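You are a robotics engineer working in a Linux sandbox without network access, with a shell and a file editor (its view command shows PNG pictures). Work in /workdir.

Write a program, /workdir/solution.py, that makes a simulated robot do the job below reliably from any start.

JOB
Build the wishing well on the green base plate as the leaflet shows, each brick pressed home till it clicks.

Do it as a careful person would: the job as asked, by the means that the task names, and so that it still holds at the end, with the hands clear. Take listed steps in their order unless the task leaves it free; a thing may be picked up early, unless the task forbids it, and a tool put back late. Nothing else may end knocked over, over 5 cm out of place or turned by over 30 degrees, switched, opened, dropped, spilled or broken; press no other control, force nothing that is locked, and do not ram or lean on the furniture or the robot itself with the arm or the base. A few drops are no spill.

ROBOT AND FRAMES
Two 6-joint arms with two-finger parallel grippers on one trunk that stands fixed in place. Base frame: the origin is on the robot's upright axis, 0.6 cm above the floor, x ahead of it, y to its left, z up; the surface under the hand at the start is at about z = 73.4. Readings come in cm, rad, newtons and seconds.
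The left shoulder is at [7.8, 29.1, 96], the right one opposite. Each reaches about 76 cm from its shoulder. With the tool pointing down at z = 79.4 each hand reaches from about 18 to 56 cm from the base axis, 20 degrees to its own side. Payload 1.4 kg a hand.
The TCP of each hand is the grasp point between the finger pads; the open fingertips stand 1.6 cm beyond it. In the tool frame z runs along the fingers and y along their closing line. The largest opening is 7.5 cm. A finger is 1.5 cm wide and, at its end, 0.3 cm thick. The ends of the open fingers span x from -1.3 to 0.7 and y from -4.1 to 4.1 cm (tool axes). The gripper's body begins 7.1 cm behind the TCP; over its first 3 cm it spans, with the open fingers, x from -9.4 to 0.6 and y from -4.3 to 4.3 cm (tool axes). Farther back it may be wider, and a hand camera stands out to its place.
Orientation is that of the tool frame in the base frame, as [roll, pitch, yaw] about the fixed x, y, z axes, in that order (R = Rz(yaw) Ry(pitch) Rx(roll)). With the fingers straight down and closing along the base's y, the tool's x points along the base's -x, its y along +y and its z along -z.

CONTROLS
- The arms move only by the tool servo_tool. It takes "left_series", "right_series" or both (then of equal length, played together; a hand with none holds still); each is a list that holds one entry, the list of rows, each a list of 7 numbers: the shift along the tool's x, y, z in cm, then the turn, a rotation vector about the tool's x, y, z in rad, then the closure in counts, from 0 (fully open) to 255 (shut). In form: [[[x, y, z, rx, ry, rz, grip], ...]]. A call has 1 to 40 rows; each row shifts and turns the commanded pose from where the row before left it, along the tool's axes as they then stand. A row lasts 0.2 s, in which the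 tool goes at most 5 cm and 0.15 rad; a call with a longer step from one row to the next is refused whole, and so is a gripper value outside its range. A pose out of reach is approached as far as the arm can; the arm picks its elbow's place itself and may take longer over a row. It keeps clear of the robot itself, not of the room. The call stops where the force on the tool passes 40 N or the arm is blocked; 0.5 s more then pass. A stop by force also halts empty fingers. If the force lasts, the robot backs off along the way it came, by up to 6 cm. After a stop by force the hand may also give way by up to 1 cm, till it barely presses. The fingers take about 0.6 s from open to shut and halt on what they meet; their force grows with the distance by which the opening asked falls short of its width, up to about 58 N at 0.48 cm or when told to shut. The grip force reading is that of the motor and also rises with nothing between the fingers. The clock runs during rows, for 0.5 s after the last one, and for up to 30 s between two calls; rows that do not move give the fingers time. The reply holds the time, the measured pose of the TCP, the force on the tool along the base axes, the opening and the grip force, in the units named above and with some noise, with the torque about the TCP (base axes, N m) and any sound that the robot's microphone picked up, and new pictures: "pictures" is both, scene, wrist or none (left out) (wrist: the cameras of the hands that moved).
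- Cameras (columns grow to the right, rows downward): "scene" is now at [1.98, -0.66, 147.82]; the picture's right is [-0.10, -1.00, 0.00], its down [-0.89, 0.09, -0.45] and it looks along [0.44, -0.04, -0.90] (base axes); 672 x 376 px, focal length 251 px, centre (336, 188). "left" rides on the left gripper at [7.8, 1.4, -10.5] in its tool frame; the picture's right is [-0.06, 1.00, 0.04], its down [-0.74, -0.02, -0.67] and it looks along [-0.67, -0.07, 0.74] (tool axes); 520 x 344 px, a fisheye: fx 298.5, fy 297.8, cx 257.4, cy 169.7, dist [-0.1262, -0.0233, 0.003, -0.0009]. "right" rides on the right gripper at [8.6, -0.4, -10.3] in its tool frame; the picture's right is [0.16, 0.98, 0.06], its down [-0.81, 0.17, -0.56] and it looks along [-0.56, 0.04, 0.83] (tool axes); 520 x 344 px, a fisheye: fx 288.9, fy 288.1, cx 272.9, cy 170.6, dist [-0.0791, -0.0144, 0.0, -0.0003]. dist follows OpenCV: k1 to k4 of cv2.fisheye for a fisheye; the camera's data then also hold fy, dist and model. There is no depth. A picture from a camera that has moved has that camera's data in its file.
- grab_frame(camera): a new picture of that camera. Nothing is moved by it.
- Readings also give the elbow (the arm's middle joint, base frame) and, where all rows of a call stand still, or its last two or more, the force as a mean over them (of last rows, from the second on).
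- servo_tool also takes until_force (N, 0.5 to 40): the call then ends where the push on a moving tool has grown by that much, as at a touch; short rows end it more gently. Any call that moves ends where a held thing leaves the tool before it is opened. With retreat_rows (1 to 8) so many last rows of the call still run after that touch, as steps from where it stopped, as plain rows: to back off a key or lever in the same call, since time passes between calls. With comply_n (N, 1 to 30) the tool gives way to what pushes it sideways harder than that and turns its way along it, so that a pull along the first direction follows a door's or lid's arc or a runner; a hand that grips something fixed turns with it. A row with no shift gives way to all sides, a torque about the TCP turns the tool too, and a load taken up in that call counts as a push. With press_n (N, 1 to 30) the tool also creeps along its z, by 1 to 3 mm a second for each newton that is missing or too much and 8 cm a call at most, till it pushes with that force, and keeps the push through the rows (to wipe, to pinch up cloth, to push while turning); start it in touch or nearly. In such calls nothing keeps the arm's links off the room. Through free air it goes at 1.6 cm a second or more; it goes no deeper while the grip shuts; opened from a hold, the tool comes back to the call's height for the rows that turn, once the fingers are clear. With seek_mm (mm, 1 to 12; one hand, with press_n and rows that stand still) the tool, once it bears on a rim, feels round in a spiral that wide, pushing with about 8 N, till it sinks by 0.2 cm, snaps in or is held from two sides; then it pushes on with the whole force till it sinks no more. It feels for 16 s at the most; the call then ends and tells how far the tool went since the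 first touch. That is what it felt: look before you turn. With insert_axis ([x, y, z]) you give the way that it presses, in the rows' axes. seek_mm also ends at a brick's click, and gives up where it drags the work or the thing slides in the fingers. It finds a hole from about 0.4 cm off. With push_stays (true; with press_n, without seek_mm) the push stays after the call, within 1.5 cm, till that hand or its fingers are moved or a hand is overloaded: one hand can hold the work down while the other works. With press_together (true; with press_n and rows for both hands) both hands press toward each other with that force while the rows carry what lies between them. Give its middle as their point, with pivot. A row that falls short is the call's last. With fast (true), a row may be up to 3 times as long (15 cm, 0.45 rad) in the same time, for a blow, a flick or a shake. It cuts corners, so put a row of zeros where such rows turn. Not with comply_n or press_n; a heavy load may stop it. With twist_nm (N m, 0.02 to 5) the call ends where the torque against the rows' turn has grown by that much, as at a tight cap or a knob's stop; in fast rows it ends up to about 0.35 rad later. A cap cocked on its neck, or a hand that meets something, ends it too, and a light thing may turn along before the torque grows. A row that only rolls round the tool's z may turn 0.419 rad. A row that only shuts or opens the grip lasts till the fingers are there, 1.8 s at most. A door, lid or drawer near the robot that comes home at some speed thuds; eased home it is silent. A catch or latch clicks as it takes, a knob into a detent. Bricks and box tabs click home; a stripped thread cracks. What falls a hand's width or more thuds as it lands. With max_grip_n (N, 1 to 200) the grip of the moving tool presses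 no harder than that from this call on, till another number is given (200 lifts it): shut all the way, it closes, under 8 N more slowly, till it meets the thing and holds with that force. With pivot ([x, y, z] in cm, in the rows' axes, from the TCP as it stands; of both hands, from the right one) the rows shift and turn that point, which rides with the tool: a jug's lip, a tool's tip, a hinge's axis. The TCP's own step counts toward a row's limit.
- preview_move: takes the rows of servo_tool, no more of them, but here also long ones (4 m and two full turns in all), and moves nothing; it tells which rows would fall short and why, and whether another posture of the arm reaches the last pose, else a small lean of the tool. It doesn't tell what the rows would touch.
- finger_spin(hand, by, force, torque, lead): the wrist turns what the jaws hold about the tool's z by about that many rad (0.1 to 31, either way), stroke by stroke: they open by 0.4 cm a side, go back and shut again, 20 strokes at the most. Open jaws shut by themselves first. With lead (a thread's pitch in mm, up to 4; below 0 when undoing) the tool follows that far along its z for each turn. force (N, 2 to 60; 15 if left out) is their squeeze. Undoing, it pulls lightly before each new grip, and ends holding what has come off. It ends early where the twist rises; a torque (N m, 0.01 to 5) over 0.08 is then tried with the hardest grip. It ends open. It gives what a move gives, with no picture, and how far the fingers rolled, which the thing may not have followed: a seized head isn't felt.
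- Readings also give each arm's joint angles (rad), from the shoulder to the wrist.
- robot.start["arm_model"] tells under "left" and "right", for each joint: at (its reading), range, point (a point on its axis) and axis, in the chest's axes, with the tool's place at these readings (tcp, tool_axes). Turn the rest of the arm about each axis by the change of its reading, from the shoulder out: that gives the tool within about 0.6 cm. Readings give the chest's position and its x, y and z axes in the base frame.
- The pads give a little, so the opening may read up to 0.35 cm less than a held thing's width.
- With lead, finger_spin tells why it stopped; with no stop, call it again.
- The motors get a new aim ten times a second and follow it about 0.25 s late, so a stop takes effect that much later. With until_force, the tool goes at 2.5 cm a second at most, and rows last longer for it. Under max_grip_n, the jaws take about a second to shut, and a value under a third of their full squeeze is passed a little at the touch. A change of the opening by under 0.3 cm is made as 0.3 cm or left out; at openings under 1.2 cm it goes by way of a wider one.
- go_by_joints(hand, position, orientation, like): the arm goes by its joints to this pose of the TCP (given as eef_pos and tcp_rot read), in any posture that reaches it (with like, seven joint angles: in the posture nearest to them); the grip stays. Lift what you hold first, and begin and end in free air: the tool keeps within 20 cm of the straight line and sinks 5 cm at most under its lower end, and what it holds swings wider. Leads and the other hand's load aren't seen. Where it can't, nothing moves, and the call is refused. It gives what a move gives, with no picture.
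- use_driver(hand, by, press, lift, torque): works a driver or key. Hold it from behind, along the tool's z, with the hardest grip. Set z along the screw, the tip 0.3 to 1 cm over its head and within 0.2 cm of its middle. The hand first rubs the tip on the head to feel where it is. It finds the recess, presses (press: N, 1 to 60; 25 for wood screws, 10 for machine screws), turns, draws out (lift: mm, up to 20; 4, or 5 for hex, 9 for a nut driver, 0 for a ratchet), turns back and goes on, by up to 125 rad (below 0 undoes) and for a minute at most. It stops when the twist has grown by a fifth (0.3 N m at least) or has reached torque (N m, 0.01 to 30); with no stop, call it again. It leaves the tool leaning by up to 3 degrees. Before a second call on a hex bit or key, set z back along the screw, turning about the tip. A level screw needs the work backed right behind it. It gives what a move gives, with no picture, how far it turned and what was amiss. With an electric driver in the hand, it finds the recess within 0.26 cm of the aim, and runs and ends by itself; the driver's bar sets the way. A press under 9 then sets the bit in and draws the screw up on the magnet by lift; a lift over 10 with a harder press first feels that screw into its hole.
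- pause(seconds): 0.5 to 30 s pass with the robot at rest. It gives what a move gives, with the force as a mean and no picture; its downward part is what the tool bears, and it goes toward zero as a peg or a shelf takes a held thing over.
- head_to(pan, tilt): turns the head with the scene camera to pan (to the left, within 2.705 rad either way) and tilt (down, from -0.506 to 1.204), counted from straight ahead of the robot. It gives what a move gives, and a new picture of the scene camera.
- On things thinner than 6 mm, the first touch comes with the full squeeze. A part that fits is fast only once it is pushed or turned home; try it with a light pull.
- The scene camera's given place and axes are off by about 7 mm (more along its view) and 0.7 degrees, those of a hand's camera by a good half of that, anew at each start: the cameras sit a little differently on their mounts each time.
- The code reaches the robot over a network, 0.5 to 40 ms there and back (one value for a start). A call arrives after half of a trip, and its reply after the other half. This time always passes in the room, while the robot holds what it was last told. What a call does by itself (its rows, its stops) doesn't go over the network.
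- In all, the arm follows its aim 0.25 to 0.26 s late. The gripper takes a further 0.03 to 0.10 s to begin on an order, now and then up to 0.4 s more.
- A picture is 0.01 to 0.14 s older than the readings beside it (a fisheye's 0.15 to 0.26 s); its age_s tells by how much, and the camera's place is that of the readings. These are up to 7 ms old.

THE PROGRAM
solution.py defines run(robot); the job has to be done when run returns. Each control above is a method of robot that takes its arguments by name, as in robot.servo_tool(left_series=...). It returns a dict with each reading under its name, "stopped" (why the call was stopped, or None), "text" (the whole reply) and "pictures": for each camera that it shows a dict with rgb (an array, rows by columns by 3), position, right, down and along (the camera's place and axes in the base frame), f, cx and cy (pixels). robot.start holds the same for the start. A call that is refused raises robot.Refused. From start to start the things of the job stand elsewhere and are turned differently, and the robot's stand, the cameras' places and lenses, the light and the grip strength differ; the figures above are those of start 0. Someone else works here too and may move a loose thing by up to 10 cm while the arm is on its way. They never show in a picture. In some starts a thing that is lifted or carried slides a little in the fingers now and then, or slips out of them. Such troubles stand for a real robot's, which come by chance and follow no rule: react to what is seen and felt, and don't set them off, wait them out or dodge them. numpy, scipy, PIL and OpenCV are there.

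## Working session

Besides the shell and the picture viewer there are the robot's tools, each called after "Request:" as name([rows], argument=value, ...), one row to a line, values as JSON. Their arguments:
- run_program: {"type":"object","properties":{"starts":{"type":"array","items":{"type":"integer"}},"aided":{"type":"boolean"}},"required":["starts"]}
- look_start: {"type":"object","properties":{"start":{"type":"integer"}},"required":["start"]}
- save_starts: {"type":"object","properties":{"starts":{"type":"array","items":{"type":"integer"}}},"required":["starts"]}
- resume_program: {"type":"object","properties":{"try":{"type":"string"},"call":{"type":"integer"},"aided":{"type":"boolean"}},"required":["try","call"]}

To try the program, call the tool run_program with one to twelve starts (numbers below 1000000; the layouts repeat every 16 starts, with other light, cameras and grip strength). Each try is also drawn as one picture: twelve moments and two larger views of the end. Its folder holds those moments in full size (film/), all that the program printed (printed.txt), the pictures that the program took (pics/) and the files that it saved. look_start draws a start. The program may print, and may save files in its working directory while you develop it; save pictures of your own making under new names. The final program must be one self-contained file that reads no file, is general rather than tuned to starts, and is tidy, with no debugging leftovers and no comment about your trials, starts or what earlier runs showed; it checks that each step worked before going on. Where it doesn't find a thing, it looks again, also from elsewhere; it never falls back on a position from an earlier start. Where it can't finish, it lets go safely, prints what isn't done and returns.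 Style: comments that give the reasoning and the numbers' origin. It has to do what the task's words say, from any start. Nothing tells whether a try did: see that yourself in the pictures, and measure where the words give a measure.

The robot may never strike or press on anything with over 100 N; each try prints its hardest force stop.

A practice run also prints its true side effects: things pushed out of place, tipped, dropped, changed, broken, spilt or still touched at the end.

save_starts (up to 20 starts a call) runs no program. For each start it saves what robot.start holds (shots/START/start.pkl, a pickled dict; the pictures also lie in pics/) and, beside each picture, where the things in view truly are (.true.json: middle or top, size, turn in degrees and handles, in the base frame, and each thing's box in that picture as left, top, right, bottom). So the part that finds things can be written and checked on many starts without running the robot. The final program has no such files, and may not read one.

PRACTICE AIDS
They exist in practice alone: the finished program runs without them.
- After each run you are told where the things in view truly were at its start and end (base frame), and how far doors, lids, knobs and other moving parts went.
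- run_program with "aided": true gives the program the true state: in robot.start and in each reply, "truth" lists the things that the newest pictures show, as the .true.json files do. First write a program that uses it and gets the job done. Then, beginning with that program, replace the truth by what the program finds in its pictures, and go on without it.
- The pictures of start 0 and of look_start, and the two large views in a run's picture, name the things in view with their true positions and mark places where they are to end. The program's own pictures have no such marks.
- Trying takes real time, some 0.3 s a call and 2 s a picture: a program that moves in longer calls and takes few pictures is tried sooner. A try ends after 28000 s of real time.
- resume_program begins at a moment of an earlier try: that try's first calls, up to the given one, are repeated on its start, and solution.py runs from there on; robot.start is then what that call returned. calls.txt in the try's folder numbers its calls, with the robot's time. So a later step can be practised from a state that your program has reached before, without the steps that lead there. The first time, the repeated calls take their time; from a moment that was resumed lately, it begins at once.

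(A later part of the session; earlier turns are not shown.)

```bash
cd /workdir && cat src/p4_kinematics.py src/p5_survey.py src/p6_arm.py src/p7_find.py
```

```text
# --------------------------------------------------------------------------------------
# The arms' geometry (from arm_model)
# --------------------------------------------------------------------------------------

# A posture is six angles: the base's turn, the upper arm's lean, the elbow's bend, and the
# wrist's pitch, sideways lean and roll.
UPPER_ARM, FOREARM, SHOULDER_OUT, WRIST_LINK = 26.4, 25.224, 2.0, 7.4
WRIST_TO_TCP = np.array([4.4, 0.0, 16.63])
# The elbow is kept from stretching out, where it might fold to its other side.
LOWEST = np.array([-2.5, -1.5, 0.24, -1.28, -1.5, -2.05])
HIGHEST = np.array([2.5, 2.0, 2.8, 1.77, 1.5, 2.05])


def arm_base(side):
    return np.array([6.0, 30.0 * side, 96.0])


def arm_points(side, q):
    """Shoulder, elbow, forearm's end and wrist in the base frame."""
    leans = np.cumsum(q[1:4])
    lengths = np.array([UPPER_ARM, FOREARM, WRIST_LINK])
    out = SHOULDER_OUT + np.r_[0, np.cumsum(lengths * np.sin(leans))]
    up = np.r_[0, np.cumsum(lengths * np.cos(leans))]
    return arm_base(side) + np.c_[out * np.cos(q[0]), out * np.sin(q[0]), up]


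def tool_pose(side, q):
    R = rot_z(q[0]) @ rot_y(q[1] + q[2] + q[3] - np.pi) @ rot_x(q[4]) @ rot_z(q[5]) @ DOWN
    return pose(R, arm_points(side, q)[3] + R @ WRIST_TO_TCP)


def posture(side, T):
    """The inverse of tool_pose. Out of reach, the elbow's bend is 0."""
    wrist = T[:3, 3] - T[:3, :3] @ WRIST_TO_TCP - arm_base(side)
    turn = np.arctan2(wrist[1], wrist[0])
    M = rot_z(-turn) @ T[:3, :3] @ DOWN
    pitch = np.arctan2(M[0, 2], M[2, 2])
    out = np.hypot(wrist[0], wrist[1]) - SHOULDER_OUT + WRIST_LINK * np.sin(pitch)
    up = wrist[2] + WRIST_LINK * np.cos(pitch)
    stretch = (out ** 2 + up ** 2 - UPPER_ARM ** 2 - FOREARM ** 2) / (2 * UPPER_ARM * FOREARM)
    bend = np.arccos(min(1, max(-1, stretch)))
    lean = np.arctan2(out, up) - np.arctan2(FOREARM * np.sin(bend),
                                            UPPER_ARM + FOREARM * np.cos(bend))
    return np.array([turn, lean, bend, pitch + np.pi - lean - bend,
                     -np.arcsin(M[1, 2]), np.arctan2(M[1, 0], M[1, 1])])


def leeway(q):
    """How far the posture is from the nearest end of a joint's range."""
    return min((q - LOWEST).min(), (HIGHEST - q).min())


def jacobian(side, q):
    """The TCP's shift and turn (base axes) for each joint's turn."""
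    T = tool_pose(side, q)
    steps = np.array([offset(T, tool_pose(side, q + d * 1e-4)) / 1e-4 for d in np.eye(6)]).T
    return np.r_[T[:3, :3] @ steps[:3], T[:3, :3] @ steps[3:]]


# --------------------------------------------------------------------------------------
# The lie of the table: the base plate and the tray
# --------------------------------------------------------------------------------------

CELL = 0.25  # of the table's map, in cm; about one pixel of the scene camera
AHEAD, ACROSS = np.mgrid[-34:30:CELL, -60:60:CELL]  # the map's cells
TRAY_SIZE = (26, 75)  # roughly, as measured in pictures
TRAY_FLOOR, TRAY_RIM = 0.5, 0.8  # the floor over the table, and the rim over the floor


def green_mask(view):
    red, green, blue = cv2.split(np.float32(cv2.GaussianBlur(view.rgb, (0, 0), 0.8)))
    mask = np.uint8((green - red > 10 + 0.1 * green) & (green > blue))
    return ndimage.binary_fill_holes(cv2.morphologyEx(mask, cv2.MORPH_CLOSE, np.ones((5, 5))))


def table_map(view, frame, image):
    """An image of the view as from straight above, on the cells round the frame."""
    cells = np.stack([AHEAD, ACROSS, np.full_like(AHEAD, 0.5)], -1)
    pixels = view.lens.project(apply(inv(view.camera) @ frame, cells))
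    return cv2.remap(image, np.float32(pixels), None, cv2.INTER_LINEAR)


def green_square(view, frame):
    """The pose, level with the frame, at which the base plate's border (which is never built
    on) stands out best, and how well it does (0 to 1)."""
    # What is hidden or outside the picture counts as nothing: it may or may not be green.
    green = table_map(view, frame, np.float32((green_mask(view) - 0.3) * view.free))
    cells = np.mgrid[-48:49, -48:49] * CELL
    found = []
    for angle in np.arange(-45, 45, 5) * DEG:
        away = np.abs(np.tensordot(rot_z(-angle)[:2, :2], cells, 1)).max(0) - BASE.half[0]
        inside, round_it = np.abs(away + PITCH / 2) < PITCH / 2, np.abs(away - 1) < 1
        match = cv2.filter2D(green, -1, inside / inside.sum() - round_it / round_it.sum())
        peak = np.unravel_index(match.argmax(), match.shape)
        found.append((frame @ pose(rot_z(angle), (AHEAD[peak], ACROSS[peak], 0)), match[peak]))
    return max(found, key=lambda entry: entry[1])


def creases(image, axis):
    """Sharp lines across an axis of the map; soft shadows give none."""
    order = (2, 0, 0) if axis == 0 else (0, 2, 0)
    return np.linalg.norm(ndimage.gaussian_filter(np.float32(image), (1.3, 1.3, 0), order), axis=2)


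def line_pair(profile, places, apart):
    """The two peaks of a profile, one to each side of the base plate, about that far apart."""
    rise = (profile - ndimage.percentile_filter(profile, 30, 41)).clip(0)
    rise = np.sqrt(ndimage.gaussian_filter1d(rise, 1.5))
    fits = np.abs((places - places[:, None]) / apart - 1) < 0.08
    pairs = np.outer(rise * (places < -5), rise * (places > 5)) * fits
    return places[list(np.unravel_index(pairs.argmax(), pairs.shape))]


class Tray:
    """The shallow tray round the base plate. The leaflet's stand rises just behind it."""

    def __init__(self, view, plate):
        middle, ahead = np.abs(ACROSS[0]) < 28, AHEAD[:, 0]

        def profile(angle):
            image = table_map(view, pose(rot_z(angle), plate[:3, 3]), view.rgb)
            return np.percentile(creases(image[:, middle], 0), 35, axis=1)

        angle, behind = 0.0, np.abs(ahead - 14) < 8
        for step, count in ((1.5, 14), (0.3, 3)):  # the far rim is sharpest at the right angle
            angle = max(angle + np.arange(-count, count + 1) * step * DEG,
                        key=lambda angle: (profile(angle)[behind] ** 2).sum())
        frame, lines = pose(rot_z(angle), plate[:3, 3]), profile(angle)
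        near, far = line_pair(lines, ahead, TRAY_SIZE[0])
        inside = table_map(view, frame, view.rgb)[(ahead > near + 1) & (ahead < far - 1)]
        right, left = line_pair(np.percentile(creases(inside, 1), 25, axis=0), ACROSS[0],
                                TRAY_SIZE[1])
        self.frame = frame @ shift((near + far) / 2, (right + left) / 2, 0)
        self.half = np.array([far - near, left - right]) / 2
        # The strip of table in front of the tray ends at the next sharp line.
        before = (ahead < near - 3) & (ahead > near - 13)
        self.strip = near - ahead[before & (lines > 0.5 * lines[before].max())].max()

    def inset(self, point):
        """How far a point lies within the rim."""
        return (self.half - np.abs(apply(inv(self.frame), point)[:2])).min()

    def ground(self, point):
        """The height of what lies under a point: the tray's floor or the table."""
        return self.frame[2, 3] - TRAY_FLOOR * (self.inset(point) < 0)


# --------------------------------------------------------------------------------------
# Moving an arm
# --------------------------------------------------------------------------------------

# Each joint acts as a spring toward its aim (N cm per rad, from the force readings under
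# load), and its friction stops it about this short of the aim (rad).
STIFFNESS = np.array([8000, 8000, 8000, 1000, 1000, 1000])
FRICTION = np.array([0.0027, 0.0062, 0.0032, 0.0023, 0.003, 0.003])
WIDEST = 7.5  # the fingers' opening


class Trouble(Exception):
    """A step has not worked out. It may be tried again after a new look."""


def tool_tip(T):
    return apply(T, [0, 0, TIP_Z])


def bearing(arm, point):
    x, y, _ = point - arm_base(arm.side)
    return np.arctan2(y, x)


class Arm:
    """One arm. Its poses are true ones, as far as the joints' bias is known."""

    def __init__(self, robot, name, side):
        self.robot, self.name, self.side = robot, name, side
        self.bias = np.zeros(6)  # the true angles less the read ones
        self.sag = np.zeros(6)  # how far the joints rest from their aim, friction apart
        self.gap = WIDEST  # the opening that the next move asks for
        self.load = None  # the brick in the fingers, with its pose in the tool's frame
        self.sounds = []
        self.read(robot.start)
        self.aim, self.adrift = self.stated, False
        picture = robot.start["pictures"][name]
        self.lens = Lens(picture)
        self.stated_mount = self.mount = inv(self.stated) @ camera_pose(picture)

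    def read(self, reply):
        turn = Rotation.from_euler("xyz", reply[self.name + "_tcp_rot"])
        self.stated = pose(turn.as_matrix(), reply[self.name + "_eef_pos"])
        self.q = posture(self.side, self.stated)
        self.opening = reply[self.name + "_opening"]
        self.support = reply[self.name + "_contact_force"][2]
        self.sounds += re.findall("click|pop", str(reply.get("heard")))

    @property
    def pose(self):
        return tool_pose(self.side, self.q + self.bias)

    def angles(self, T):
        """What the joints read with the tool truly at T."""
        return posture(self.side, T) - self.bias

    def leeway(self, T):
        q = posture(self.side, T)
        return min(leeway(q), leeway(q - self.bias))

    def play(self, postures=(), pace=2.0, still=0, pictures="none"):
        """Moves the aim through these joint angles at that pace (cm a row), then waits."""
        closure, rows, aims = int(round(255 * (1 - self.gap / WIDEST))), [], [self.aim]
        for q in postures:
            start = posture(self.side, aims[-1])
            end = np.clip(q + self.sag, LOWEST - 0.03, HIGHEST + 0.03)
            step = offset(aims[-1], tool_pose(self.side, end))
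            count = int(max(norm(step[:3]) / pace, norm(step[3:]) / 0.12)) + 1
            aims += [tool_pose(self.side, q) for q in np.linspace(start, end, count + 1)[1:]]
        aims += [aims[-1]] * still
        for before, after in zip(aims, aims[1:]):
            rows.append([*map(float, offset(before, after)), closure])
        for first in range(0, len(rows), 40):
            part = rows[first:first + 40]
            reply = self.robot.servo_tool(**{self.name + "_series": [part]}, pictures=pictures)
            self.read(reply)
            self.aim = aims[first + len(part)]
            fell_short = re.search("out of reach|would meet", reply["text"])
            if reply["stopped"] or fell_short:
                self.aim = self.stated
                self.adrift = "now the measured" not in reply["text"]
                raise Trouble(f"the {self.name} arm stopped ({reply['stopped'] or fell_short[0]})")
        return reply

    def regain_aim(self):
        """Rows count from the last aim, which a broken-off call leaves unknown: this sets it."""
        if self.adrift:
            self.aim = raised(self.stated, 0.5)
            angles = Rotation.from_matrix(self.aim[:3, :3]).as_euler("xyz")
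            with suppress(self.robot.Refused):
                self.read(self.robot.go_by_joints(hand=self.name, position=self.aim[:3, 3].tolist(),
                                                  orientation=angles.tolist()))
                self.adrift = False

    def learn_sag(self, before):
        """After a move through free air: what friction does not explain of the lag is sag."""
        lag = posture(self.side, self.aim) - self.q - self.sag
        friction = np.where(np.abs(self.q - before) > 0.003, np.sign(self.q - before) * FRICTION,
                            np.clip(lag, -FRICTION, FRICTION))
        self.sag = self.sag + 0.3 * np.clip(lag - friction, -0.015, 0.015)

    def move(self, *path, pace=2.0):
        """Goes straight from pose to pose, and ends in free air."""
        postures, before = [], self.q
        start = tool_pose(self.side, posture(self.side, self.aim) - self.sag + self.bias)
        for A, B in zip((start,) + path, path):
            step = offset(A, B)
            shares = np.linspace(0, 1, int(norm(step[:3]) / pace * 1.1) + 2)[1:]
            postures += [self.angles(A @ nudge(step * share)) for share in shares]
        self.play(postures, pace)
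        self.learn_sag(([before] + postures)[-2])

    def settle(self, T, free=True):
        """Makes a short, exact move: each joint aims beyond its goal by what friction takes."""
        before, goal = self.q, self.angles(T)
        self.play([goal + np.clip(3 * (goal - before), -FRICTION, FRICTION)], pace=0.9)
        if free:
            self.learn_sag(before)

    def sink(self, T):
        """Lowers the tool to T in steps that press with a few newtons at the most.

        Returns whether something bore it on the way. Friction alone can hold the arm back or
        show as a force, so it takes both signs together."""
        step = 0.7
        for _ in range(14):
            before = self.pose[2, 3] - T[2, 3]
            self.settle(raised(T, max(before - step, 0.7 - step)), free=False)
            left = self.pose[2, 3] - T[2, 3]
            if left < 0.2:
                break
            if before - left < max(min(step, before) - 0.3, 0.1):
                if self.support > 2.4 or step - (before - left) > 1.3:
                    return True
                step += 0.3
        return False

    def push(self, force, point, q=None, pace=0.6, still=0):
        """Winds the joints' springs up from the angles q, so that the point pushes with just
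        that force. Aiming straight beyond it would also push sideways, on so soft a wrist."""
        wrench = np.r_[force, np.cross(point - self.pose[:3, 3], force)]
        torques = jacobian(self.side, self.q + self.bias).T @ wrench
        self.play([(self.q if q is None else q) + torques / STIFFNESS], pace, still)

    def grip(self, gap):
        self.gap = gap
        self.play(still=1)

    def look(self):
        """A picture with the arm at rest."""
        picture = self.play(still=1, pictures="wrist")["pictures"][self.name]
        hand = moved(inv(self.mount), finger_parts(self.opening) + [(PALM, np.eye(4), "palm")])
        return View(picture, self.lens, self.pose @ self.mount, hand)

    def find_mount(self, view):
        """Finds where the camera truly sits from the dark fingers in its picture."""
        bright = cv2.GaussianBlur(view.rgb, (0, 0), 1).max(2)
        rows, cols = np.array(bright.shape) // 5
        dark = bright < cv2.threshold(bright[rows:-rows, cols:-cols], 0, 1, cv2.THRESH_OTSU)[0]
        fingers, tool = finger_parts(self.opening), inv(self.stated_mount)

        def prior(T):
            return offset(self.stated_mount, inv(T)) / [0.5, 0.5, 0.7, 0.005, 0.005, 0.005]

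        palm = [(PALM, tool, "palm")]
        tool = view.fit_outline(fingers, tool, dark & ~green_mask(view), prior, palm)
        return inv(view.fit(fingers, tool, prior, palm)[0])


# --------------------------------------------------------------------------------------
# Finding loose bricks in a hand's picture
# --------------------------------------------------------------------------------------

SHAPES = [[TILE], [LONG], [BEAM], [SLOPE], [PURPLE, GREY], [YELLOW, PINK, WHITE]]
# The range of each colour in the terms of colour_of, wide enough for glare and shadows.
COLOURS = {
    "blue": ((-9, 0.5), (-140, -90), (0.25, 9)),
    "purple": ((-9, 0.2), (-90, -38), (0.22, 9)),
    "pink": ((-1.9, 9), (-38, 35), (0.17, 9)),
    "yellow": ((-9, 9), (55, 105), (0.45, 9)),
    "brown": ((-9, 0.1), (-140, 110), (0, 0.9)),
    "grey": ((-2.2, 0.2), (-180, 180), (0, 0.26)),
    "white": ((-1.4, 9), (-180, 180), (0, 0.26)),
}
GOOD_MATCH = 0.4  # true bricks give 0.55 to 0.9, chance patterns about 0.3


class Brick:
    """A loose brick, with how well its edges matched and how much of a picture it explained."""

    def __init__(self, kind, T, match=1.0, score=0.0):
        self.kind, self.pose, self.match, self.score = kind, T, match, score

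    @property
    def middle(self):
        return apply(self.pose, [0, 0, self.kind.height / 2])

    @property
    def bottom(self):
        return apply(self.pose, self.kind.corners)[:, 2].min()

    @property
    def top(self):
        return apply(self.pose, self.kind.corners)[:, 2].max()

    def overlaps(self, other):
        """Whether the two would have to take up the same room."""
        first, second = (apply(b.pose, np.outer(np.linspace(-1, 1, 5), [np.ptp(b.kind.half), 0, 0])
                               + [0, 0, b.kind.height / 2]) for b in (self, other))
        return np.linalg.norm((first[:, None] - second)[..., :2], axis=-1).min() < 2.5


def busy_spots(view, tray):
    """Places with edges of all directions close together, as studs and corners have them.

    The rim and the wood's grain run one way only, and so drop out."""
    field, frame = view.edges(1), raised(tray.frame, 1.0)
    flat = table_map(view, frame, np.dstack([field, np.linalg.norm(field, axis=-1)]))
    flat = cv2.GaussianBlur(flat, (0, 0), 1.3 / CELL)
    busy = flat[..., 2] - np.hypot(flat[..., 0], flat[..., 1])
    busy[busy < 0.85 * cv2.dilate(busy, np.ones((11, 11)))] = 0  # a peak's flanks
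    while busy.max() > 0.13:
        peak = np.unravel_index(busy.argmax(), busy.shape)
        yield apply(frame, [AHEAD[peak], ACROSS[peak], 0.5])
        busy[np.hypot(AHEAD - AHEAD[peak], ACROSS - ACROSS[peak]) < 3] = 0


def resting(kind, R, point, ground):
    """The pose of a brick, turned by R, that rests on the ground with its middle over a point."""
    T = pose(R, point - R @ [0, 0, kind.height / 2])
    return raised(T, ground - apply(T, kind.corners)[:, 2].min())


def match_near(view, kind, T, reach):
    """Searches round T (base frame). Returns the match, and the pose shifted along the ground."""
    match, seen = view.search(alone(kind), inv(view.camera) @ T, reach)
    eye, before = view.camera[:3, 3], Brick(kind, T).middle
    ray = Brick(kind, view.camera @ seen).middle - eye
    return match, shift(*eye + ray * (before - eye)[2] / min(ray[2], -1) - before) @ T


def colour_of(view, shape, T):
    """Brightness against the surroundings, hue (degrees) and chroma of a shape at T.

    Glare only ever whitens, so the darker and the more colourful pixels are the ones to go by."""
    parts = moved(T, alone(shape))
    low, high = view.window(parts, 1, 12)
    region = np.s_[low[1]:high[1], low[0]:high[0]]
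    body = np.uint8(Drawing(view.lens, 1, (*low, *high), parts).label > 0)
    inside = cv2.erode(body, np.ones((3, 3))) * view.free[region] > 0
    around = (1 - cv2.dilate(body, np.ones((7, 7)))) * view.free[region] > 0
    if min(inside.sum(), around.sum()) < 50:
        return np.full(3, np.nan)
    tone, ground = (np.log(view.balanced[region][zone] + 12) @ OPPONENT.T
                    for zone in (inside, around))
    strength = tone[:, 1:] @ np.median(tone[:, 1:], axis=0)
    red, yellow = tone[strength >= np.percentile(strength, 60), 1:].mean(0)
    return (np.percentile(tone[:, 0], 35) - np.percentile(ground[:, 0], 70),
            np.arctan2(yellow, red) / DEG, np.hypot(red, yellow))


def kind_by_colour(view, kinds, T):
    """Which of these kinds of one shape has the colour that is seen at T (camera's frame)."""
    if view.shows(kinds[0], T) > 0.75:
        colour = colour_of(view, kinds[0], T)
        for kind in kinds:
            low, high = np.transpose(COLOURS[kind.colour])
            if (low <= colour).all() and (colour <= high).all():
                return kind
    return None


def best(entries):
    return max(entries, key=lambda entry: entry[0])


def brick_at(view, kinds, point, ground):
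    """The brick of this shape that lies about the point, if there is one."""
    shape = kinds[0]
    reach, step = (4.5, 9 * DEG) if shape.half[0] > 2 else (2.2, 22.5 * DEG)
    turns = [rot_z(yaw) for yaw in np.arange(step / 2, shape.period, step)]
    for reach, needed in ((reach, 0.2), (1.7, 0.27)):  # the second time, in the right perspective
        match, T = best(match_near(view, shape, resting(shape, R, point, ground), reach)
                        for R in turns)
        point = Brick(shape, T).middle
        T = inv(view.camera) @ T
        if match < needed or not kind_by_colour(view, kinds, T):
            return None
    T, gain = view.fit(alone(shape), T, near_to(T, [1, 1, 0.5, 0.01, 0.01, 0.2]), view.hand)
    match, kind = view.search(alone(shape), T, 0)[0], kind_by_colour(view, kinds, T)
    if match < GOOD_MATCH or not kind:
        return None
    brick = Brick(kind, view.camera @ T, match)
    brick.score = gain * match ** 2 / (1 + (brick.bottom - ground) ** 2 / 4)
    return brick


def find_bricks(view, tray, wanted, known):
    """The bricks at the wanted places. Of rivals for a place, the one that explains most stays."""
    spots = list(busy_spots(view, tray))
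    spots += [point for point in known if all(norm((point - spot)[:2]) > 1.5 for spot in spots)]
    rivals = [brick_at(view, kinds, point, tray.ground(point))
              for point in filter(wanted, spots) for kinds in SHAPES]
    found = []
    for brick in sorted(filter(None, rivals), key=lambda brick: -brick.score):
        if not any(brick.overlaps(other) for other in found):
            found.append(brick)
    return found
```

```bash
cd /workdir && cat src/p8_plan.py src/p9_site.py src/pa_choose.py
```

```text
# --------------------------------------------------------------------------------------
# Room for the hand, and the choice of a grasp
# --------------------------------------------------------------------------------------

class Obstacles:
    """Boxes (pose of the middle, half sizes, whether it is a cylinder) to keep clear of."""

    def __init__(self, boxes):
        self.inverse = np.array([inv(T)[:3] for T, _, _ in boxes])
        self.half = np.array([half for _, half, _ in boxes], float)[:, :, None]
        self.round = np.array([is_round for _, _, is_round in boxes])

    def gaps(self, T, balls):
        """For each box, its distance from the nearest of some balls (x, y, z, radius) at T."""
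        local = self.inverse[:, :, :3] @ apply(T, balls[:, :3]).T + self.inverse[:, :, 3:]
        local[self.round, 0] = np.hypot(local[self.round, 0], local[self.round, 1])
        local[self.round, 1] = 0
        beyond = np.abs(local) - self.half
        distance = np.linalg.norm(beyond.clip(0), axis=1) + beyond.max(1).clip(max=0)
        return (distance - balls[:, 3]).min(1)

    def gap(self, T, balls):
        return self.gaps(T, balls).min()


def brick_boxes(kind, T):
    """A brick's body and the block of its studs."""
    is_round, (hx, hy), inset = kind.form == "round", kind.half, PITCH / 2 - STUD_R
    return [(T @ shift(0, 0, kind.height / 2), (hx, hy, kind.height / 2), is_round),
            (T @ shift(0, 0, kind.top / 2), (hx - inset, hy - inset, kind.top / 2), is_round)]


def brick_balls(kind, T=np.eye(4)):
    """Points all round a brick."""
    (hx, hy), count = kind.half, 7 if kind.half[0] > 2 else 3
    points = list(product(np.linspace(-hx, hx, count), (-hy, 0, hy), (0, kind.height)))
    return np.c_[apply(T, points), np.zeros(len(points))]


# The robot's own cross beam, which carries the shoulders, and its wider lower part.
ROBOT_BOXES = [(shift(0, 0, 69), (14.7, 41, 20), False), (shift(0, 0, 63), (18.5, 41, 20), False)]


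def tray_boxes(tray):
    """The tray's rim, and the leaflet, whose foot is 3 cm behind it and which leans back."""
    hx, hy = tray.half
    leaflet = tray.frame @ shift(hx + 3, 0, -TRAY_FLOOR) @ pose(rot_y(30 * DEG))
    return ([(tray.frame @ shift(way * hx, 0, 0), (0.35, hy, TRAY_RIM), False) for way in (-1, 1)]
            + [(tray.frame @ shift(0, way * hy, 0), (hx, 0.35, TRAY_RIM), False) for way in (-1, 1)]
            + [(leaflet @ shift(10, 0, 15), (10, hy, 15), False)])


def hand_balls(arm, opening, load=None):
    """The hand as points on the fingers' outer faces and on its load, and as balls (with a
    margin) for the gripper's body and the camera."""
    balls = [(x, y, -7.6, 1.95) for x in (-8.2, -5.6, -3, -0.4) for y in (-4.5, -1.5, 1.5, 4.5)]
    balls += [(*arm.mount[:3, 3], 3.2), (-4.4, 0, -12, 4.5)]
    for up in (0, 0.45, 0.9, 1.4, 2, 3, 4.2, 5.5):
        out = opening / 2 + max(thickness + growth * up for thickness, growth in FINGER_TAPERS)
        across = np.linspace(FINGER_BACK - FINGER_SLANT * up, FINGER_FRONT, 3)
        balls += [(x, way * out, TIP_Z - up, 0) for x in across for way in (-1, 1)]
    return np.concatenate([balls, brick_balls(load.kind, load.pose)]) if load else np.array(balls)


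# --------------------------------------------------------------------------------------
# The building site: what stands where, and the ways between
# --------------------------------------------------------------------------------------

TABLE_Z = 73.4  # the task's rough figure; the true height is found in the hands' pictures
BIAS_SPREAD = np.array([1.3, 1.6, 2.2, 2.7, 1.5, 2.2]) * DEG  # makes "2 to 6 degrees" in all


class Site:
    """Knows the arms, the base plate with what is built on it, and the loose bricks."""

    def __init__(self, robot):
        self.robot = robot
        self.arms = Arm(robot, "left", 1), Arm(robot, "right", -1)
        self.working = list(self.arms)  # the arms that are not parked
        self.plate = self.tray = None
        self.well = [(BASE, np.eye(4), 0)]  # as parts, in the base plate's frame
        self.stock = []
        self.lost = False  # the base plate was not where it was expected
        self.vouched = False  # its pose has been confirmed since the last brick went on

    def obstacles(self, without=None):
        boxes = list(ROBOT_BOXES)
        if self.tray:
            boxes += tray_boxes(self.tray)
            for kind, T, _ in moved(self.plate, self.well):
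                boxes += brick_boxes(kind, T)
        for brick in self.stock:
            if brick is not without:
                boxes += brick_boxes(brick.kind, brick.pose)
        return Obstacles(boxes)

    def fly(self, arm, goal):
        """Goes up, over all that is in the way, and straight down to the goal."""
        start, obstacles = arm.pose, self.obstacles()
        balls = hand_balls(arm, max(arm.gap, arm.opening), arm.load)
        ends = posture(arm.side, start), posture(arm.side, goal)
        count = int(max(norm((goal - start)[:2, 3]) / 2.2, np.abs(np.diff(ends, axis=0)).max() / 0.1))
        path = [tool_pose(arm.side, q) for q in np.linspace(*ends, count + 2)]
        heights = np.linspace(start[2, 3], goal[2, 3], len(path))
        if arm.load:  # a brick is carried no higher than need be
            heights[:] = heights.min()
        for i, T in enumerate(path):
            while (heights[i] < TABLE_Z + 30
                   and obstacles.gap(raised(T, heights[i] - T[2, 3]), balls) < 1.6):
                heights[i] += 0.5
        heights = ndimage.maximum_filter1d(heights, 5)  # the lagging arm cuts corners
        path = [raised(T, height - T[2, 3]) for T, height in zip(path, heights)]
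        arm.move(*path, goal, pace=3.2)

    def park(self, arm):
        """Takes the hand out to its side, clear of the table and of the scene camera's view."""
        outward = rot_z(1.3 * arm.side)
        self.fly(arm, pose(outward @ DOWN, arm_base(arm.side) + outward @ [22, 0, -1]))
        self.working.remove(arm)

    def travel(self, arm, goal):
        """Only one arm is over the table at a time, so the two cannot meet."""
        for other in self.working[:]:
            if other is not arm:
                self.park(other)
        self.working = [arm]
        self.fly(arm, goal)

    def gaze(self, arm, point, distance, yaw=None, tilt=0):
        """Takes a picture with the point that far off and above the fingers in the picture,
        or from the nearest such pose that the arm can take."""
        ahead = bearing(arm, point)
        roll = 0 if yaw is None else wrap(yaw - ahead)
        obstacles, balls = self.obstacles(), hand_balls(arm, WIDEST, arm.load)
        choices = product(range(-20, 50, 5), (0, 4, 8, 13, 20), (1, 0.7, 0.4, 0), (0, -0.4, 0.4))
        for lean, further, share, aside in sorted(choices, key=lambda c: (
                abs(c[0] - tilt) / 15) ** 2 + (c[1] / 5) ** 2 + 5 * (1 - c[2]) + 2 * abs(c[3])):
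            ray = arm.lens.rays(arm.lens.centre * (1 + aside, 0.55))
            T = (pose(rot_z(ahead + roll * share) @ rot_y(-lean * DEG) @ DOWN, point)
                 @ shift(*-apply(arm.mount, ray * (distance + further))))
            if (arm.leeway(T) > 0.1 and tool_tip(T)[2] > point[2] + 6
                    and obstacles.gap(T, balls) > 2):
                self.travel(arm, T)
                return arm.look()
        raise Trouble("there is no place to look from")

    def nearest_arm(self, point):
        return min(self.arms, key=lambda arm: norm(point - arm_base(arm.side)))

    def overlook(self):
        """Finds the base plate and the tray with the scene camera."""
        for arm in self.working[:]:
            self.park(arm)
        frame = shift(45, 0, TABLE_Z + TRAY_FLOOR) if self.plate is None else self.plate
        for pan, tilt in ((0, 1.05), (-0.5, 0.95), (0.5, 0.95)):
            picture = self.robot.head_to(pan=pan, tilt=tilt)["pictures"]["scene"]
            view = View(picture, Lens(picture), camera_pose(picture))
            plate, match = green_square(view, frame)
            if match > 0.45:
                self.plate = plate
                return view
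        raise Trouble("the green base plate is nowhere to be seen")

    def see_well(self, view, held=(), lean=0.015):
        """Measures the base plate's pose, with all that is built on it, in a hand's picture.

        Also returns how sure that is: about 1 if it is right, and seldom over 0.8 if not."""
        green, hiding = green_mask(view), view.hand + list(held)

        def fits(start):
            """Rows of studs also match when they are one off, and the green outline may be
            hardly in view. So each gives a first guess, and both have a say in the result."""
            guess = inv(view.camera) @ start
            prior = near_to(guess, [1, 1, 0.7, lean, lean, 0.1])
            by_outline = view.fit_outline(alone(BASE), guess, green, prior,
                                          hiding + moved(guess, self.well[1:]))
            for T in (by_outline, view.search(self.well, guess, 2, hiding)[1]):
                T, gain = view.fit(self.well, T, prior, hiding, steps=(2,))
                sure = (view.search(self.well, T, 0, hiding)[0] + 0.4 * view.outline_share(
                    alone(BASE), T, green, hiding + moved(T, self.well[1:])))
                yield gain * sure, sure, T, prior

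        found = list(fits(levelled(self.plate)))
        if best(found)[1] < 0.92:  # the plate is loose, and may have been moved
            square = green_square(view, levelled(self.plate))[0]
            found += [*fits(square), *fits(pose(self.plate[:3, :3], square[:3, 3]))]
        _, sure, T, prior = best(found)
        return view.camera @ view.fit(self.well, T, prior, hiding, steps=(1,))[0], sure

    def track(self, view, held):
        """Follows the loose base plate in a picture from close by."""
        plate, sure = self.see_well(view, held)
        jumped = norm((plate - self.plate)[:2, 3]) > 0.8
        log("   well sure %.2f jump %.1f" % (sure, norm((plate - self.plate)[:2, 3]))) if sure < 0.85 or jumped else None
        if sure < (0.9 if jumped else 0.4 if self.vouched else 0.82):
            self.lost = True
            raise Trouble("the base plate is not where it was")
        self.plate, self.vouched = plate, True

    def relocate(self, arm):
        """Looks for the base plate from so far off that all of it is in view."""
        held = moved(inv(arm.mount) @ arm.load.pose, alone(arm.load.kind)) if arm.load else ()
        sights = []
        for across, tilt in ((0, 0), (10, -15), (-10, 15)):
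            view = self.gaze(arm, self.plate[:3, 3] + (0, across, 0), 33, tilt=tilt)
            sights.append(self.see_well(view, held)[::-1])
            log("   relocate %.2f" % sights[-1][0], (sights[-1][1] - self.plate)[:3, 3])
            if sights[-1][0] > 0.88:
                break
        sure, plate = best(sights)
        if sure < 0.65:
            self.overlook()
            raise Trouble("the base plate is not to be made out")
        self.plate, self.lost, self.vouched = levelled(plate), False, True

    def get_bearings(self):
        """Finds each joint's bias, and the base plate's pose, from pictures of the level plate.

        The postures differ widely, so that each joint shows in them."""
        scene = self.overlook()
        self.tray, sights = Tray(scene, self.plate), []
        for arm in sorted(self.arms, key=lambda arm: -norm(self.plate[:3, 3] - arm_base(arm.side))):
            arm.gap, mounts = 5.1, []
            for roll, tilt, distance in ((0, -15, 33), (1.2, 0, 22), (0, 30, 26), (-1.2, 0, 22)):
                middle = self.plate[:3, 3]
                view = self.gaze(arm, middle, distance, bearing(arm, middle) + roll, tilt)
                mounts.append(offset(arm.stated_mount, arm.find_mount(view)))
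                log(" mount", arm.name, fmt(mounts[-1]))
                sights.append((arm, arm.q, inv(view.camera) @ self.see_well(view, lean=0.07)[0]))
            arm.mount = arm.stated_mount @ nudge(np.median(mounts, axis=0))
        eye = scene.camera[:3, 3]
        sight_line = (self.plate[:3, 3] - eye) / norm(self.plate[:3, 3] - eye)

        def errors(x):
            plate, bias = pose(rot_z(x[3]), x[:3]), dict(zip(self.arms, x[4:].reshape(2, 6)))
            misfits = [offset(plate, tool_pose(arm.side, q + bias[arm]) @ arm.mount @ seen)
                       / [0.12, 0.12, 0.15, 0.006, 0.006, 0.005] for arm, q, seen in sights]
            return np.r_[np.ravel(misfits), (x[4:].reshape(2, 6) / BIAS_SPREAD).ravel(),
                         np.cross(x[:3] - eye, sight_line) / 1.2]

        fit = least_squares(errors, np.r_[self.plate[:3, 3], yaw_of(self.plate), np.zeros(12)],
                            x_scale="jac", loss="soft_l1")
        fit = least_squares(errors, fit.x, x_scale="jac", loss="cauchy", f_scale=2)
        log("bearings", fit.x[:4], np.degrees(fit.x[4:]).round(1), "cost", fit.cost, "worst", np.abs(fit.fun).max())
        log(fit.fun[:48].reshape(8, 6).T.round(1))
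        if np.sum(np.abs(fit.fun[:6 * len(sights)]).reshape(-1, 6).max(1) > 7) > 1:
            raise Trouble("the pictures of the base plate disagree")
        for arm, bias in zip(self.arms, fit.x[4:].reshape(2, 6)):
            arm.bias = bias
        # The tray is measured anew, at the true height and with the plate as its landmark.
        seen_at = eye + sight_line * (fit.x[2] - eye[2]) / sight_line[2]
        scene.camera = shift(*fit.x[:3] - seen_at) @ scene.camera
        self.plate = pose(rot_z(fit.x[3]), fit.x[:3])
        self.tray = Tray(scene, self.plate)

    def scan(self, view, around=None):
        """Brings the list of loose bricks up to date with a picture, or its part round a point."""
        def wanted(point):
            ray = point - view.camera[:3, 3]
            return (norm(ray) < 40 and self.tray.inset(point) > -20
                    and apply(inv(self.tray.frame), point)[0] < self.tray.half[0] + 2
                    and np.abs(apply(inv(self.plate), point)[:2]).max() > 7
                    and (-ray[2] > 0.5 * norm(ray) if around is None else norm(point - around) < 9))

        found = find_bricks(view, self.tray, wanted, [brick.middle for brick in self.stock])
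        for old in self.stock[:]:
            T = inv(view.camera) @ old.pose
            rivals = [new for new in found if new.overlaps(old)]
            plain = wanted(old.middle) and norm(T[:3, 3]) < 27 and view.shows(old.kind, T) > 0.9
            # The hand's shadow may spoil a known brick's colour, but it leaves its shape.
            gone = plain and (rivals or view.search(alone(old.kind), T, 1.5)[0] < GOOD_MATCH)
            if gone or any(new.kind is old.kind or new.score > old.score for new in rivals):
                self.stock.remove(old)
            else:
                found = [new for new in found if new not in rivals]
        self.stock += found
        return found

    def sweep(self, places, distance, enough):
        """Looks at places (ahead and across in the tray's frame) with the nearer hand."""
        for place in places:
            if enough():
                return
            point = apply(self.tray.frame, [*place, 0])
            arm = self.nearest_arm(point)
            arm.gap = WIDEST
            self.scan(self.gaze(arm, point, distance, yaw_of(self.tray.frame), -10))
            log(" sweep", np.round(place), len(self.stock))


# --------------------------------------------------------------------------------------
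# Which hand takes a brick, how, and by which way it gets to its seat
# --------------------------------------------------------------------------------------

# How high the fingertips hold a brick over its underside: the grey ones so that the fingers
# clear the tile, the flat ones as high as still gives a hold.
HOLD = {TILE: 0.3, BEAM: 0.15, SLOPE: 0.35, LONG: 0.95, GREY: 0.95}
USUAL_HOLD = 0.7
RELAY_HOLD = {TILE: 0.12, BEAM: 0.15, SLOPE: 0.15}  # a slope may be taken by its low edge
LOOSE = 4.2  # the opening that lets go of a brick: half a centimetre a side
RELAY_COST = 4.0  # of setting a brick down on the way, against the costs of awkward poses

# T is the tool's pose in the brick's frame. With a skew, the fingers come that much askew and
# turn the brick as they close, which gains reach.
Grasp = namedtuple("Grasp", "arm T tilt skew")
# The grasp, and either the seat on the base plate or a pose in the tray to set the brick down at.
Move = namedtuple("Move", "cost brick grasp seat spot")
NO_MOVE = Move(np.inf, None, None, None, None)


def cheapest(entries):
    return min(entries, key=lambda entry: entry[0])


def tip_corners(T):
    return apply(T, [[FINGER_FRONT, 0, TIP_Z], [FINGER_BACK, 0, TIP_Z]])


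def grasp_pose(kind, yaw, tilt, hold):
    """The pads' middle comes over the brick's middle (a slope's lies toward its high end)."""
    middle = -0.4 * np.cos(yaw) ** 2 * (kind is SLOPE), 0, 0
    T = pose(rot_z(yaw) @ rot_y(-tilt * DEG) @ DOWN, middle) @ shift(0.2, 0, 0.5 - TIP_Z)
    return raised(T, hold - tip_corners(T)[:, 2].min())


@cache
def grasps(arms, kind, to_seat):
    """The ways to hold an upright brick. For a relay it may be held less well than to seat it."""
    count = 16 if kind.form == "round" else 2 if kind.period > 2 else 4
    tilts, skews, hold = range(-10, 30, 5), [0], HOLD.get(kind, USUAL_HOLD)
    if not to_seat:  # beyond these tilts the gripper's body or the camera meets the table
        tilts, hold = (-25, -10, 0, 10, 20, 25, 30), RELAY_HOLD.get(kind, USUAL_HOLD)
        skews = [0] if kind.form == "round" else [0, -12, 12, -24, 24]
        count = 4 if kind is SLOPE else count
    return [Grasp(arm, grasp_pose(kind, turn * 2 * np.pi / count, tilt, hold), tilt, skew)
            for arm, turn, tilt, skew in product(arms, range(count), tilts, skews)]


def approach(brick, grasp):
    """The tool's pose for taking the brick."""
    return brick.pose @ pose(rot_z(grasp.skew * DEG)) @ grasp.T


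class Planner:
    """Rates poses of the hands; a cost of 1 is a slight awkwardness."""

    def __init__(self, site):
        self.site = site
        self.balls = {arm: hand_balls(arm, LOOSE) for arm in site.arms}
        self.failures = []  # the tool's poses at grasps that came to nothing

    def cost(self, arm, T, obstacles, bound=np.inf, strain=1):
        leeway = min(arm.leeway(T), arm.leeway(raised(T, 4)))
        if leeway < 0:
            return np.inf
        *_, lean, roll = arm.angles(T)
        cost = strain * (max(0.4 - leeway, 0) / 0.22) ** 2 + lean ** 2 + 0.15 * roll ** 2
        if cost >= bound:
            return np.inf
        balls = self.balls[arm]
        lowest = (apply(T, balls[:, :3])[:, 2] - balls[:, 3])[balls[:, 3] > 0].min()
        gap = min(obstacles.gap(T, balls), lowest - self.site.plate[2, 3])
        return np.inf if gap < -0.15 else cost + (max(0.7 - gap, 0) / 0.35) ** 2

    def pick_cost(self, brick, grasp, obstacles, bound=np.inf):
        T = approach(brick, grasp)
        ideal = 10 if brick.kind.height > 1 else 0  # at 10 degrees a push puts no load on the wrist
        cost = ((grasp.tilt - ideal) / 16) ** 2 + (grasp.skew / 10) ** 2
        cost += sum(3 for other in self.failures if np.abs(other - T).max(0) @ [2, 2, 2, 0.2] < 2)
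        return np.inf if cost >= bound else cost + self.cost(grasp.arm, T, obstacles, bound - cost)

    def endings(self, kind, seats):
        """(cost, grasp, seat) for each grasp with which a seat can be filled, the best first."""
        obstacles, found = self.site.obstacles(), []
        seats = [seat @ pose(rot_z(turn)) for seat in seats for turn in np.arange(0, 6.2, kind.period)]
        for grasp in grasps(self.site.arms, kind, True):
            # An arm near the end of its range presses askew and drags the base plate.
            costs = [self.cost(grasp.arm, self.site.plate @ seat @ grasp.T, obstacles, strain=2)
                     for seat in seats]
            if min(costs) < np.inf:
                found.append((min(costs), grasp, seats[np.argmin(costs)]))
        return sorted(found, key=lambda entry: entry[0])

    def direct(self, brick, endings, obstacles, bound=np.inf):
        """The best way straight to a seat, if it costs less than the bound."""
        move = NO_MOVE
        for cost, grasp, seat in endings:
            if cost < bound:
                cost += self.pick_cost(brick, grasp, obstacles, bound - cost)
            if cost < bound:
                move, bound = Move(cost, brick, grasp, seat, None), cost
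        return move

    def set_downs(self, kind, arm, T, obstacles):
        """(cost, the brick's pose) for free places to set down a brick, held with the tool at T."""
        tray, balls = self.site.tray, brick_balls(kind)
        (hx, hy), to_tray = tray.half, inv(tray.frame)
        for x, y in product(np.arange(3.5 - hx - tray.strip, hx - 3, 2), np.arange(4 - hy, hy - 3, 3)):
            spot = apply(tray.frame, [x, y, 0])
            spot[2] = tray.ground(spot)
            if norm(spot - arm_base(arm.side)) > 65 or obstacles.gap(pose(p=spot), np.zeros((1, 4))) < 3:
                continue
            for roll in np.linspace(-1.6, 1.6, 9):
                B = pose(rot_z(bearing(arm, spot) + roll - yaw_of(T[:3, :3] @ DOWN)), spot)
                cost = self.cost(arm, B @ T, obstacles)
                if cost < np.inf:
                    to_edge = apply(to_tray @ B, kind.corners)[:, 0].min() + hx + tray.strip
                    room = min(obstacles.gap(B, balls), to_edge - 0.5)
                    if room > 1:
                        yield cost + 3 * max(2.2 - room, 0) ** 2, B

    def picks(self, arms, brick, obstacles, bound=np.inf):
        """(cost, grasp) for the ways to take a brick up at all, the best first."""
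        found = [(self.pick_cost(brick, grasp, obstacles, bound), grasp)
                 for grasp in grasps(arms, brick.kind, False)]
        return sorted((entry for entry in found if entry[0] < bound), key=lambda entry: entry[0])

    def relay(self, arms, brick, endings, bound):
        """The best way by a free spot, from which a hand can take the brick to its seat."""
        move, obstacles = NO_MOVE, self.site.obstacles(brick)
        for first, grasp in self.picks(arms, brick, obstacles, bound - RELAY_COST)[:2]:
            ways = [(RELAY_COST + first + second + norm(B[:3, 3] - brick.middle) / 40, B)
                    for second, B in self.set_downs(brick.kind, grasp.arm, grasp.T, obstacles)]
            for cost, B in sorted(ways, key=lambda entry: entry[0]):
                onward = self.direct(Brick(brick.kind, B), endings, obstacles, bound - cost).cost
                # If no spot leads straight on, the brick goes to where both hands get at it.
                cost += min(onward, 30 + abs(B[1, 3]) / 5)
                if cost < bound:
                    move, bound = Move(cost, brick, grasp, None, B), cost
        return move

    def choose(self, bricks, seats, arm=None):
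        """The best next move for any of these bricks of one kind (and for this arm)."""
        endings = self.endings(bricks[0].kind, seats)
        if not endings:
            raise Trouble("no hand gets at the seat")
        arms = (arm,) if arm else self.site.arms
        own = [ending for ending in endings if ending[1].arm in arms]
        move = cheapest(self.direct(brick, own, self.site.obstacles(brick)) for brick in bricks)
        for brick in bricks:
            if move.cost > RELAY_COST + endings[0][0] + 1:
                move = cheapest([move, self.relay(arms, brick, endings, move.cost)])
        return move

    def rake(self, brick):
        """For a brick too far off or too hemmed in to be grasped: the arm, the tool's pose with
        the fingertips on top of it, and the way to draw it. Turned sideways and reaching out,
        the hand gets about 8 cm farther than in a grasp."""
        obstacles, balls = self.site.obstacles(brick), brick_balls(brick.kind, brick.pose)
        top = np.r_[brick.middle[:2], balls[:, 2].max()]
        touches = [(np.inf, None, None)]
        for arm, roll, pitch in product(self.site.arms, (0, -1, 1, -1.6, 1.6), range(0, 55, 5)):
            R = rot_z(bearing(arm, top)) @ rot_y(-pitch * DEG) @ rot_z(roll) @ DOWN
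            T = pose(R, top) @ shift(0, 0, -TIP_Z)
            touches.append((self.cost(arm, T, obstacles) + (pitch / 25) ** 2, arm, T))
        ways = [(np.inf, None)]
        cost, arm, T = cheapest(touches)
        for heading in np.arange(12) * 30 * DEG if arm else ():
            for length in range(2, 13, 2):
                way = rot_z(heading) @ [length, 0, 0]
                crowd = max(0.8 - obstacles.gap(shift(*way), balls), 0)
                if crowd > 1 or self.site.tray.inset(top + way) < min(self.site.tray.inset(top), -5):
                    break
                picks = self.picks((arm,), Brick(brick.kind, shift(*way) @ brick.pose), obstacles, 8)
                onward = picks[0][0] if picks else norm(top + way - arm_base(arm.side)) / 2
                ways.append((onward + length / 4 + 2 * crowd, way))
        way = cheapest(ways)[1]
        if way is None:
            raise Trouble(f"no hand gets at the {brick.kind.name}")
        return arm, T, way

    def face_plate(self):
        """The bare plate has no front. This chooses the one that suits the arms better."""
        site, totals = self.site, []
        plates = [site.plate, site.plate @ pose(rot_z(np.pi / 2))]
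        for site.plate in plates:
            totals.append(0)
            for _, kind, seat in LEAFLET:
                if kind in (LONG, GREY, BEAM, SLOPE):
                    endings = self.endings(kind, [seat])
                    costs = [min((cost + ((grasp.tilt - 10) / 16) ** 2 for cost, grasp, _ in endings
                                  if grasp.arm is arm), default=100) for arm in site.arms]
                    totals[-1] += min(costs) + min(max(costs), min(costs) + RELAY_COST)
                site.well.append((kind, seat, len(site.well)))
            del site.well[1:]
        site.plate = plates[np.argmin(totals)]
        log("facing", np.round(totals))
```

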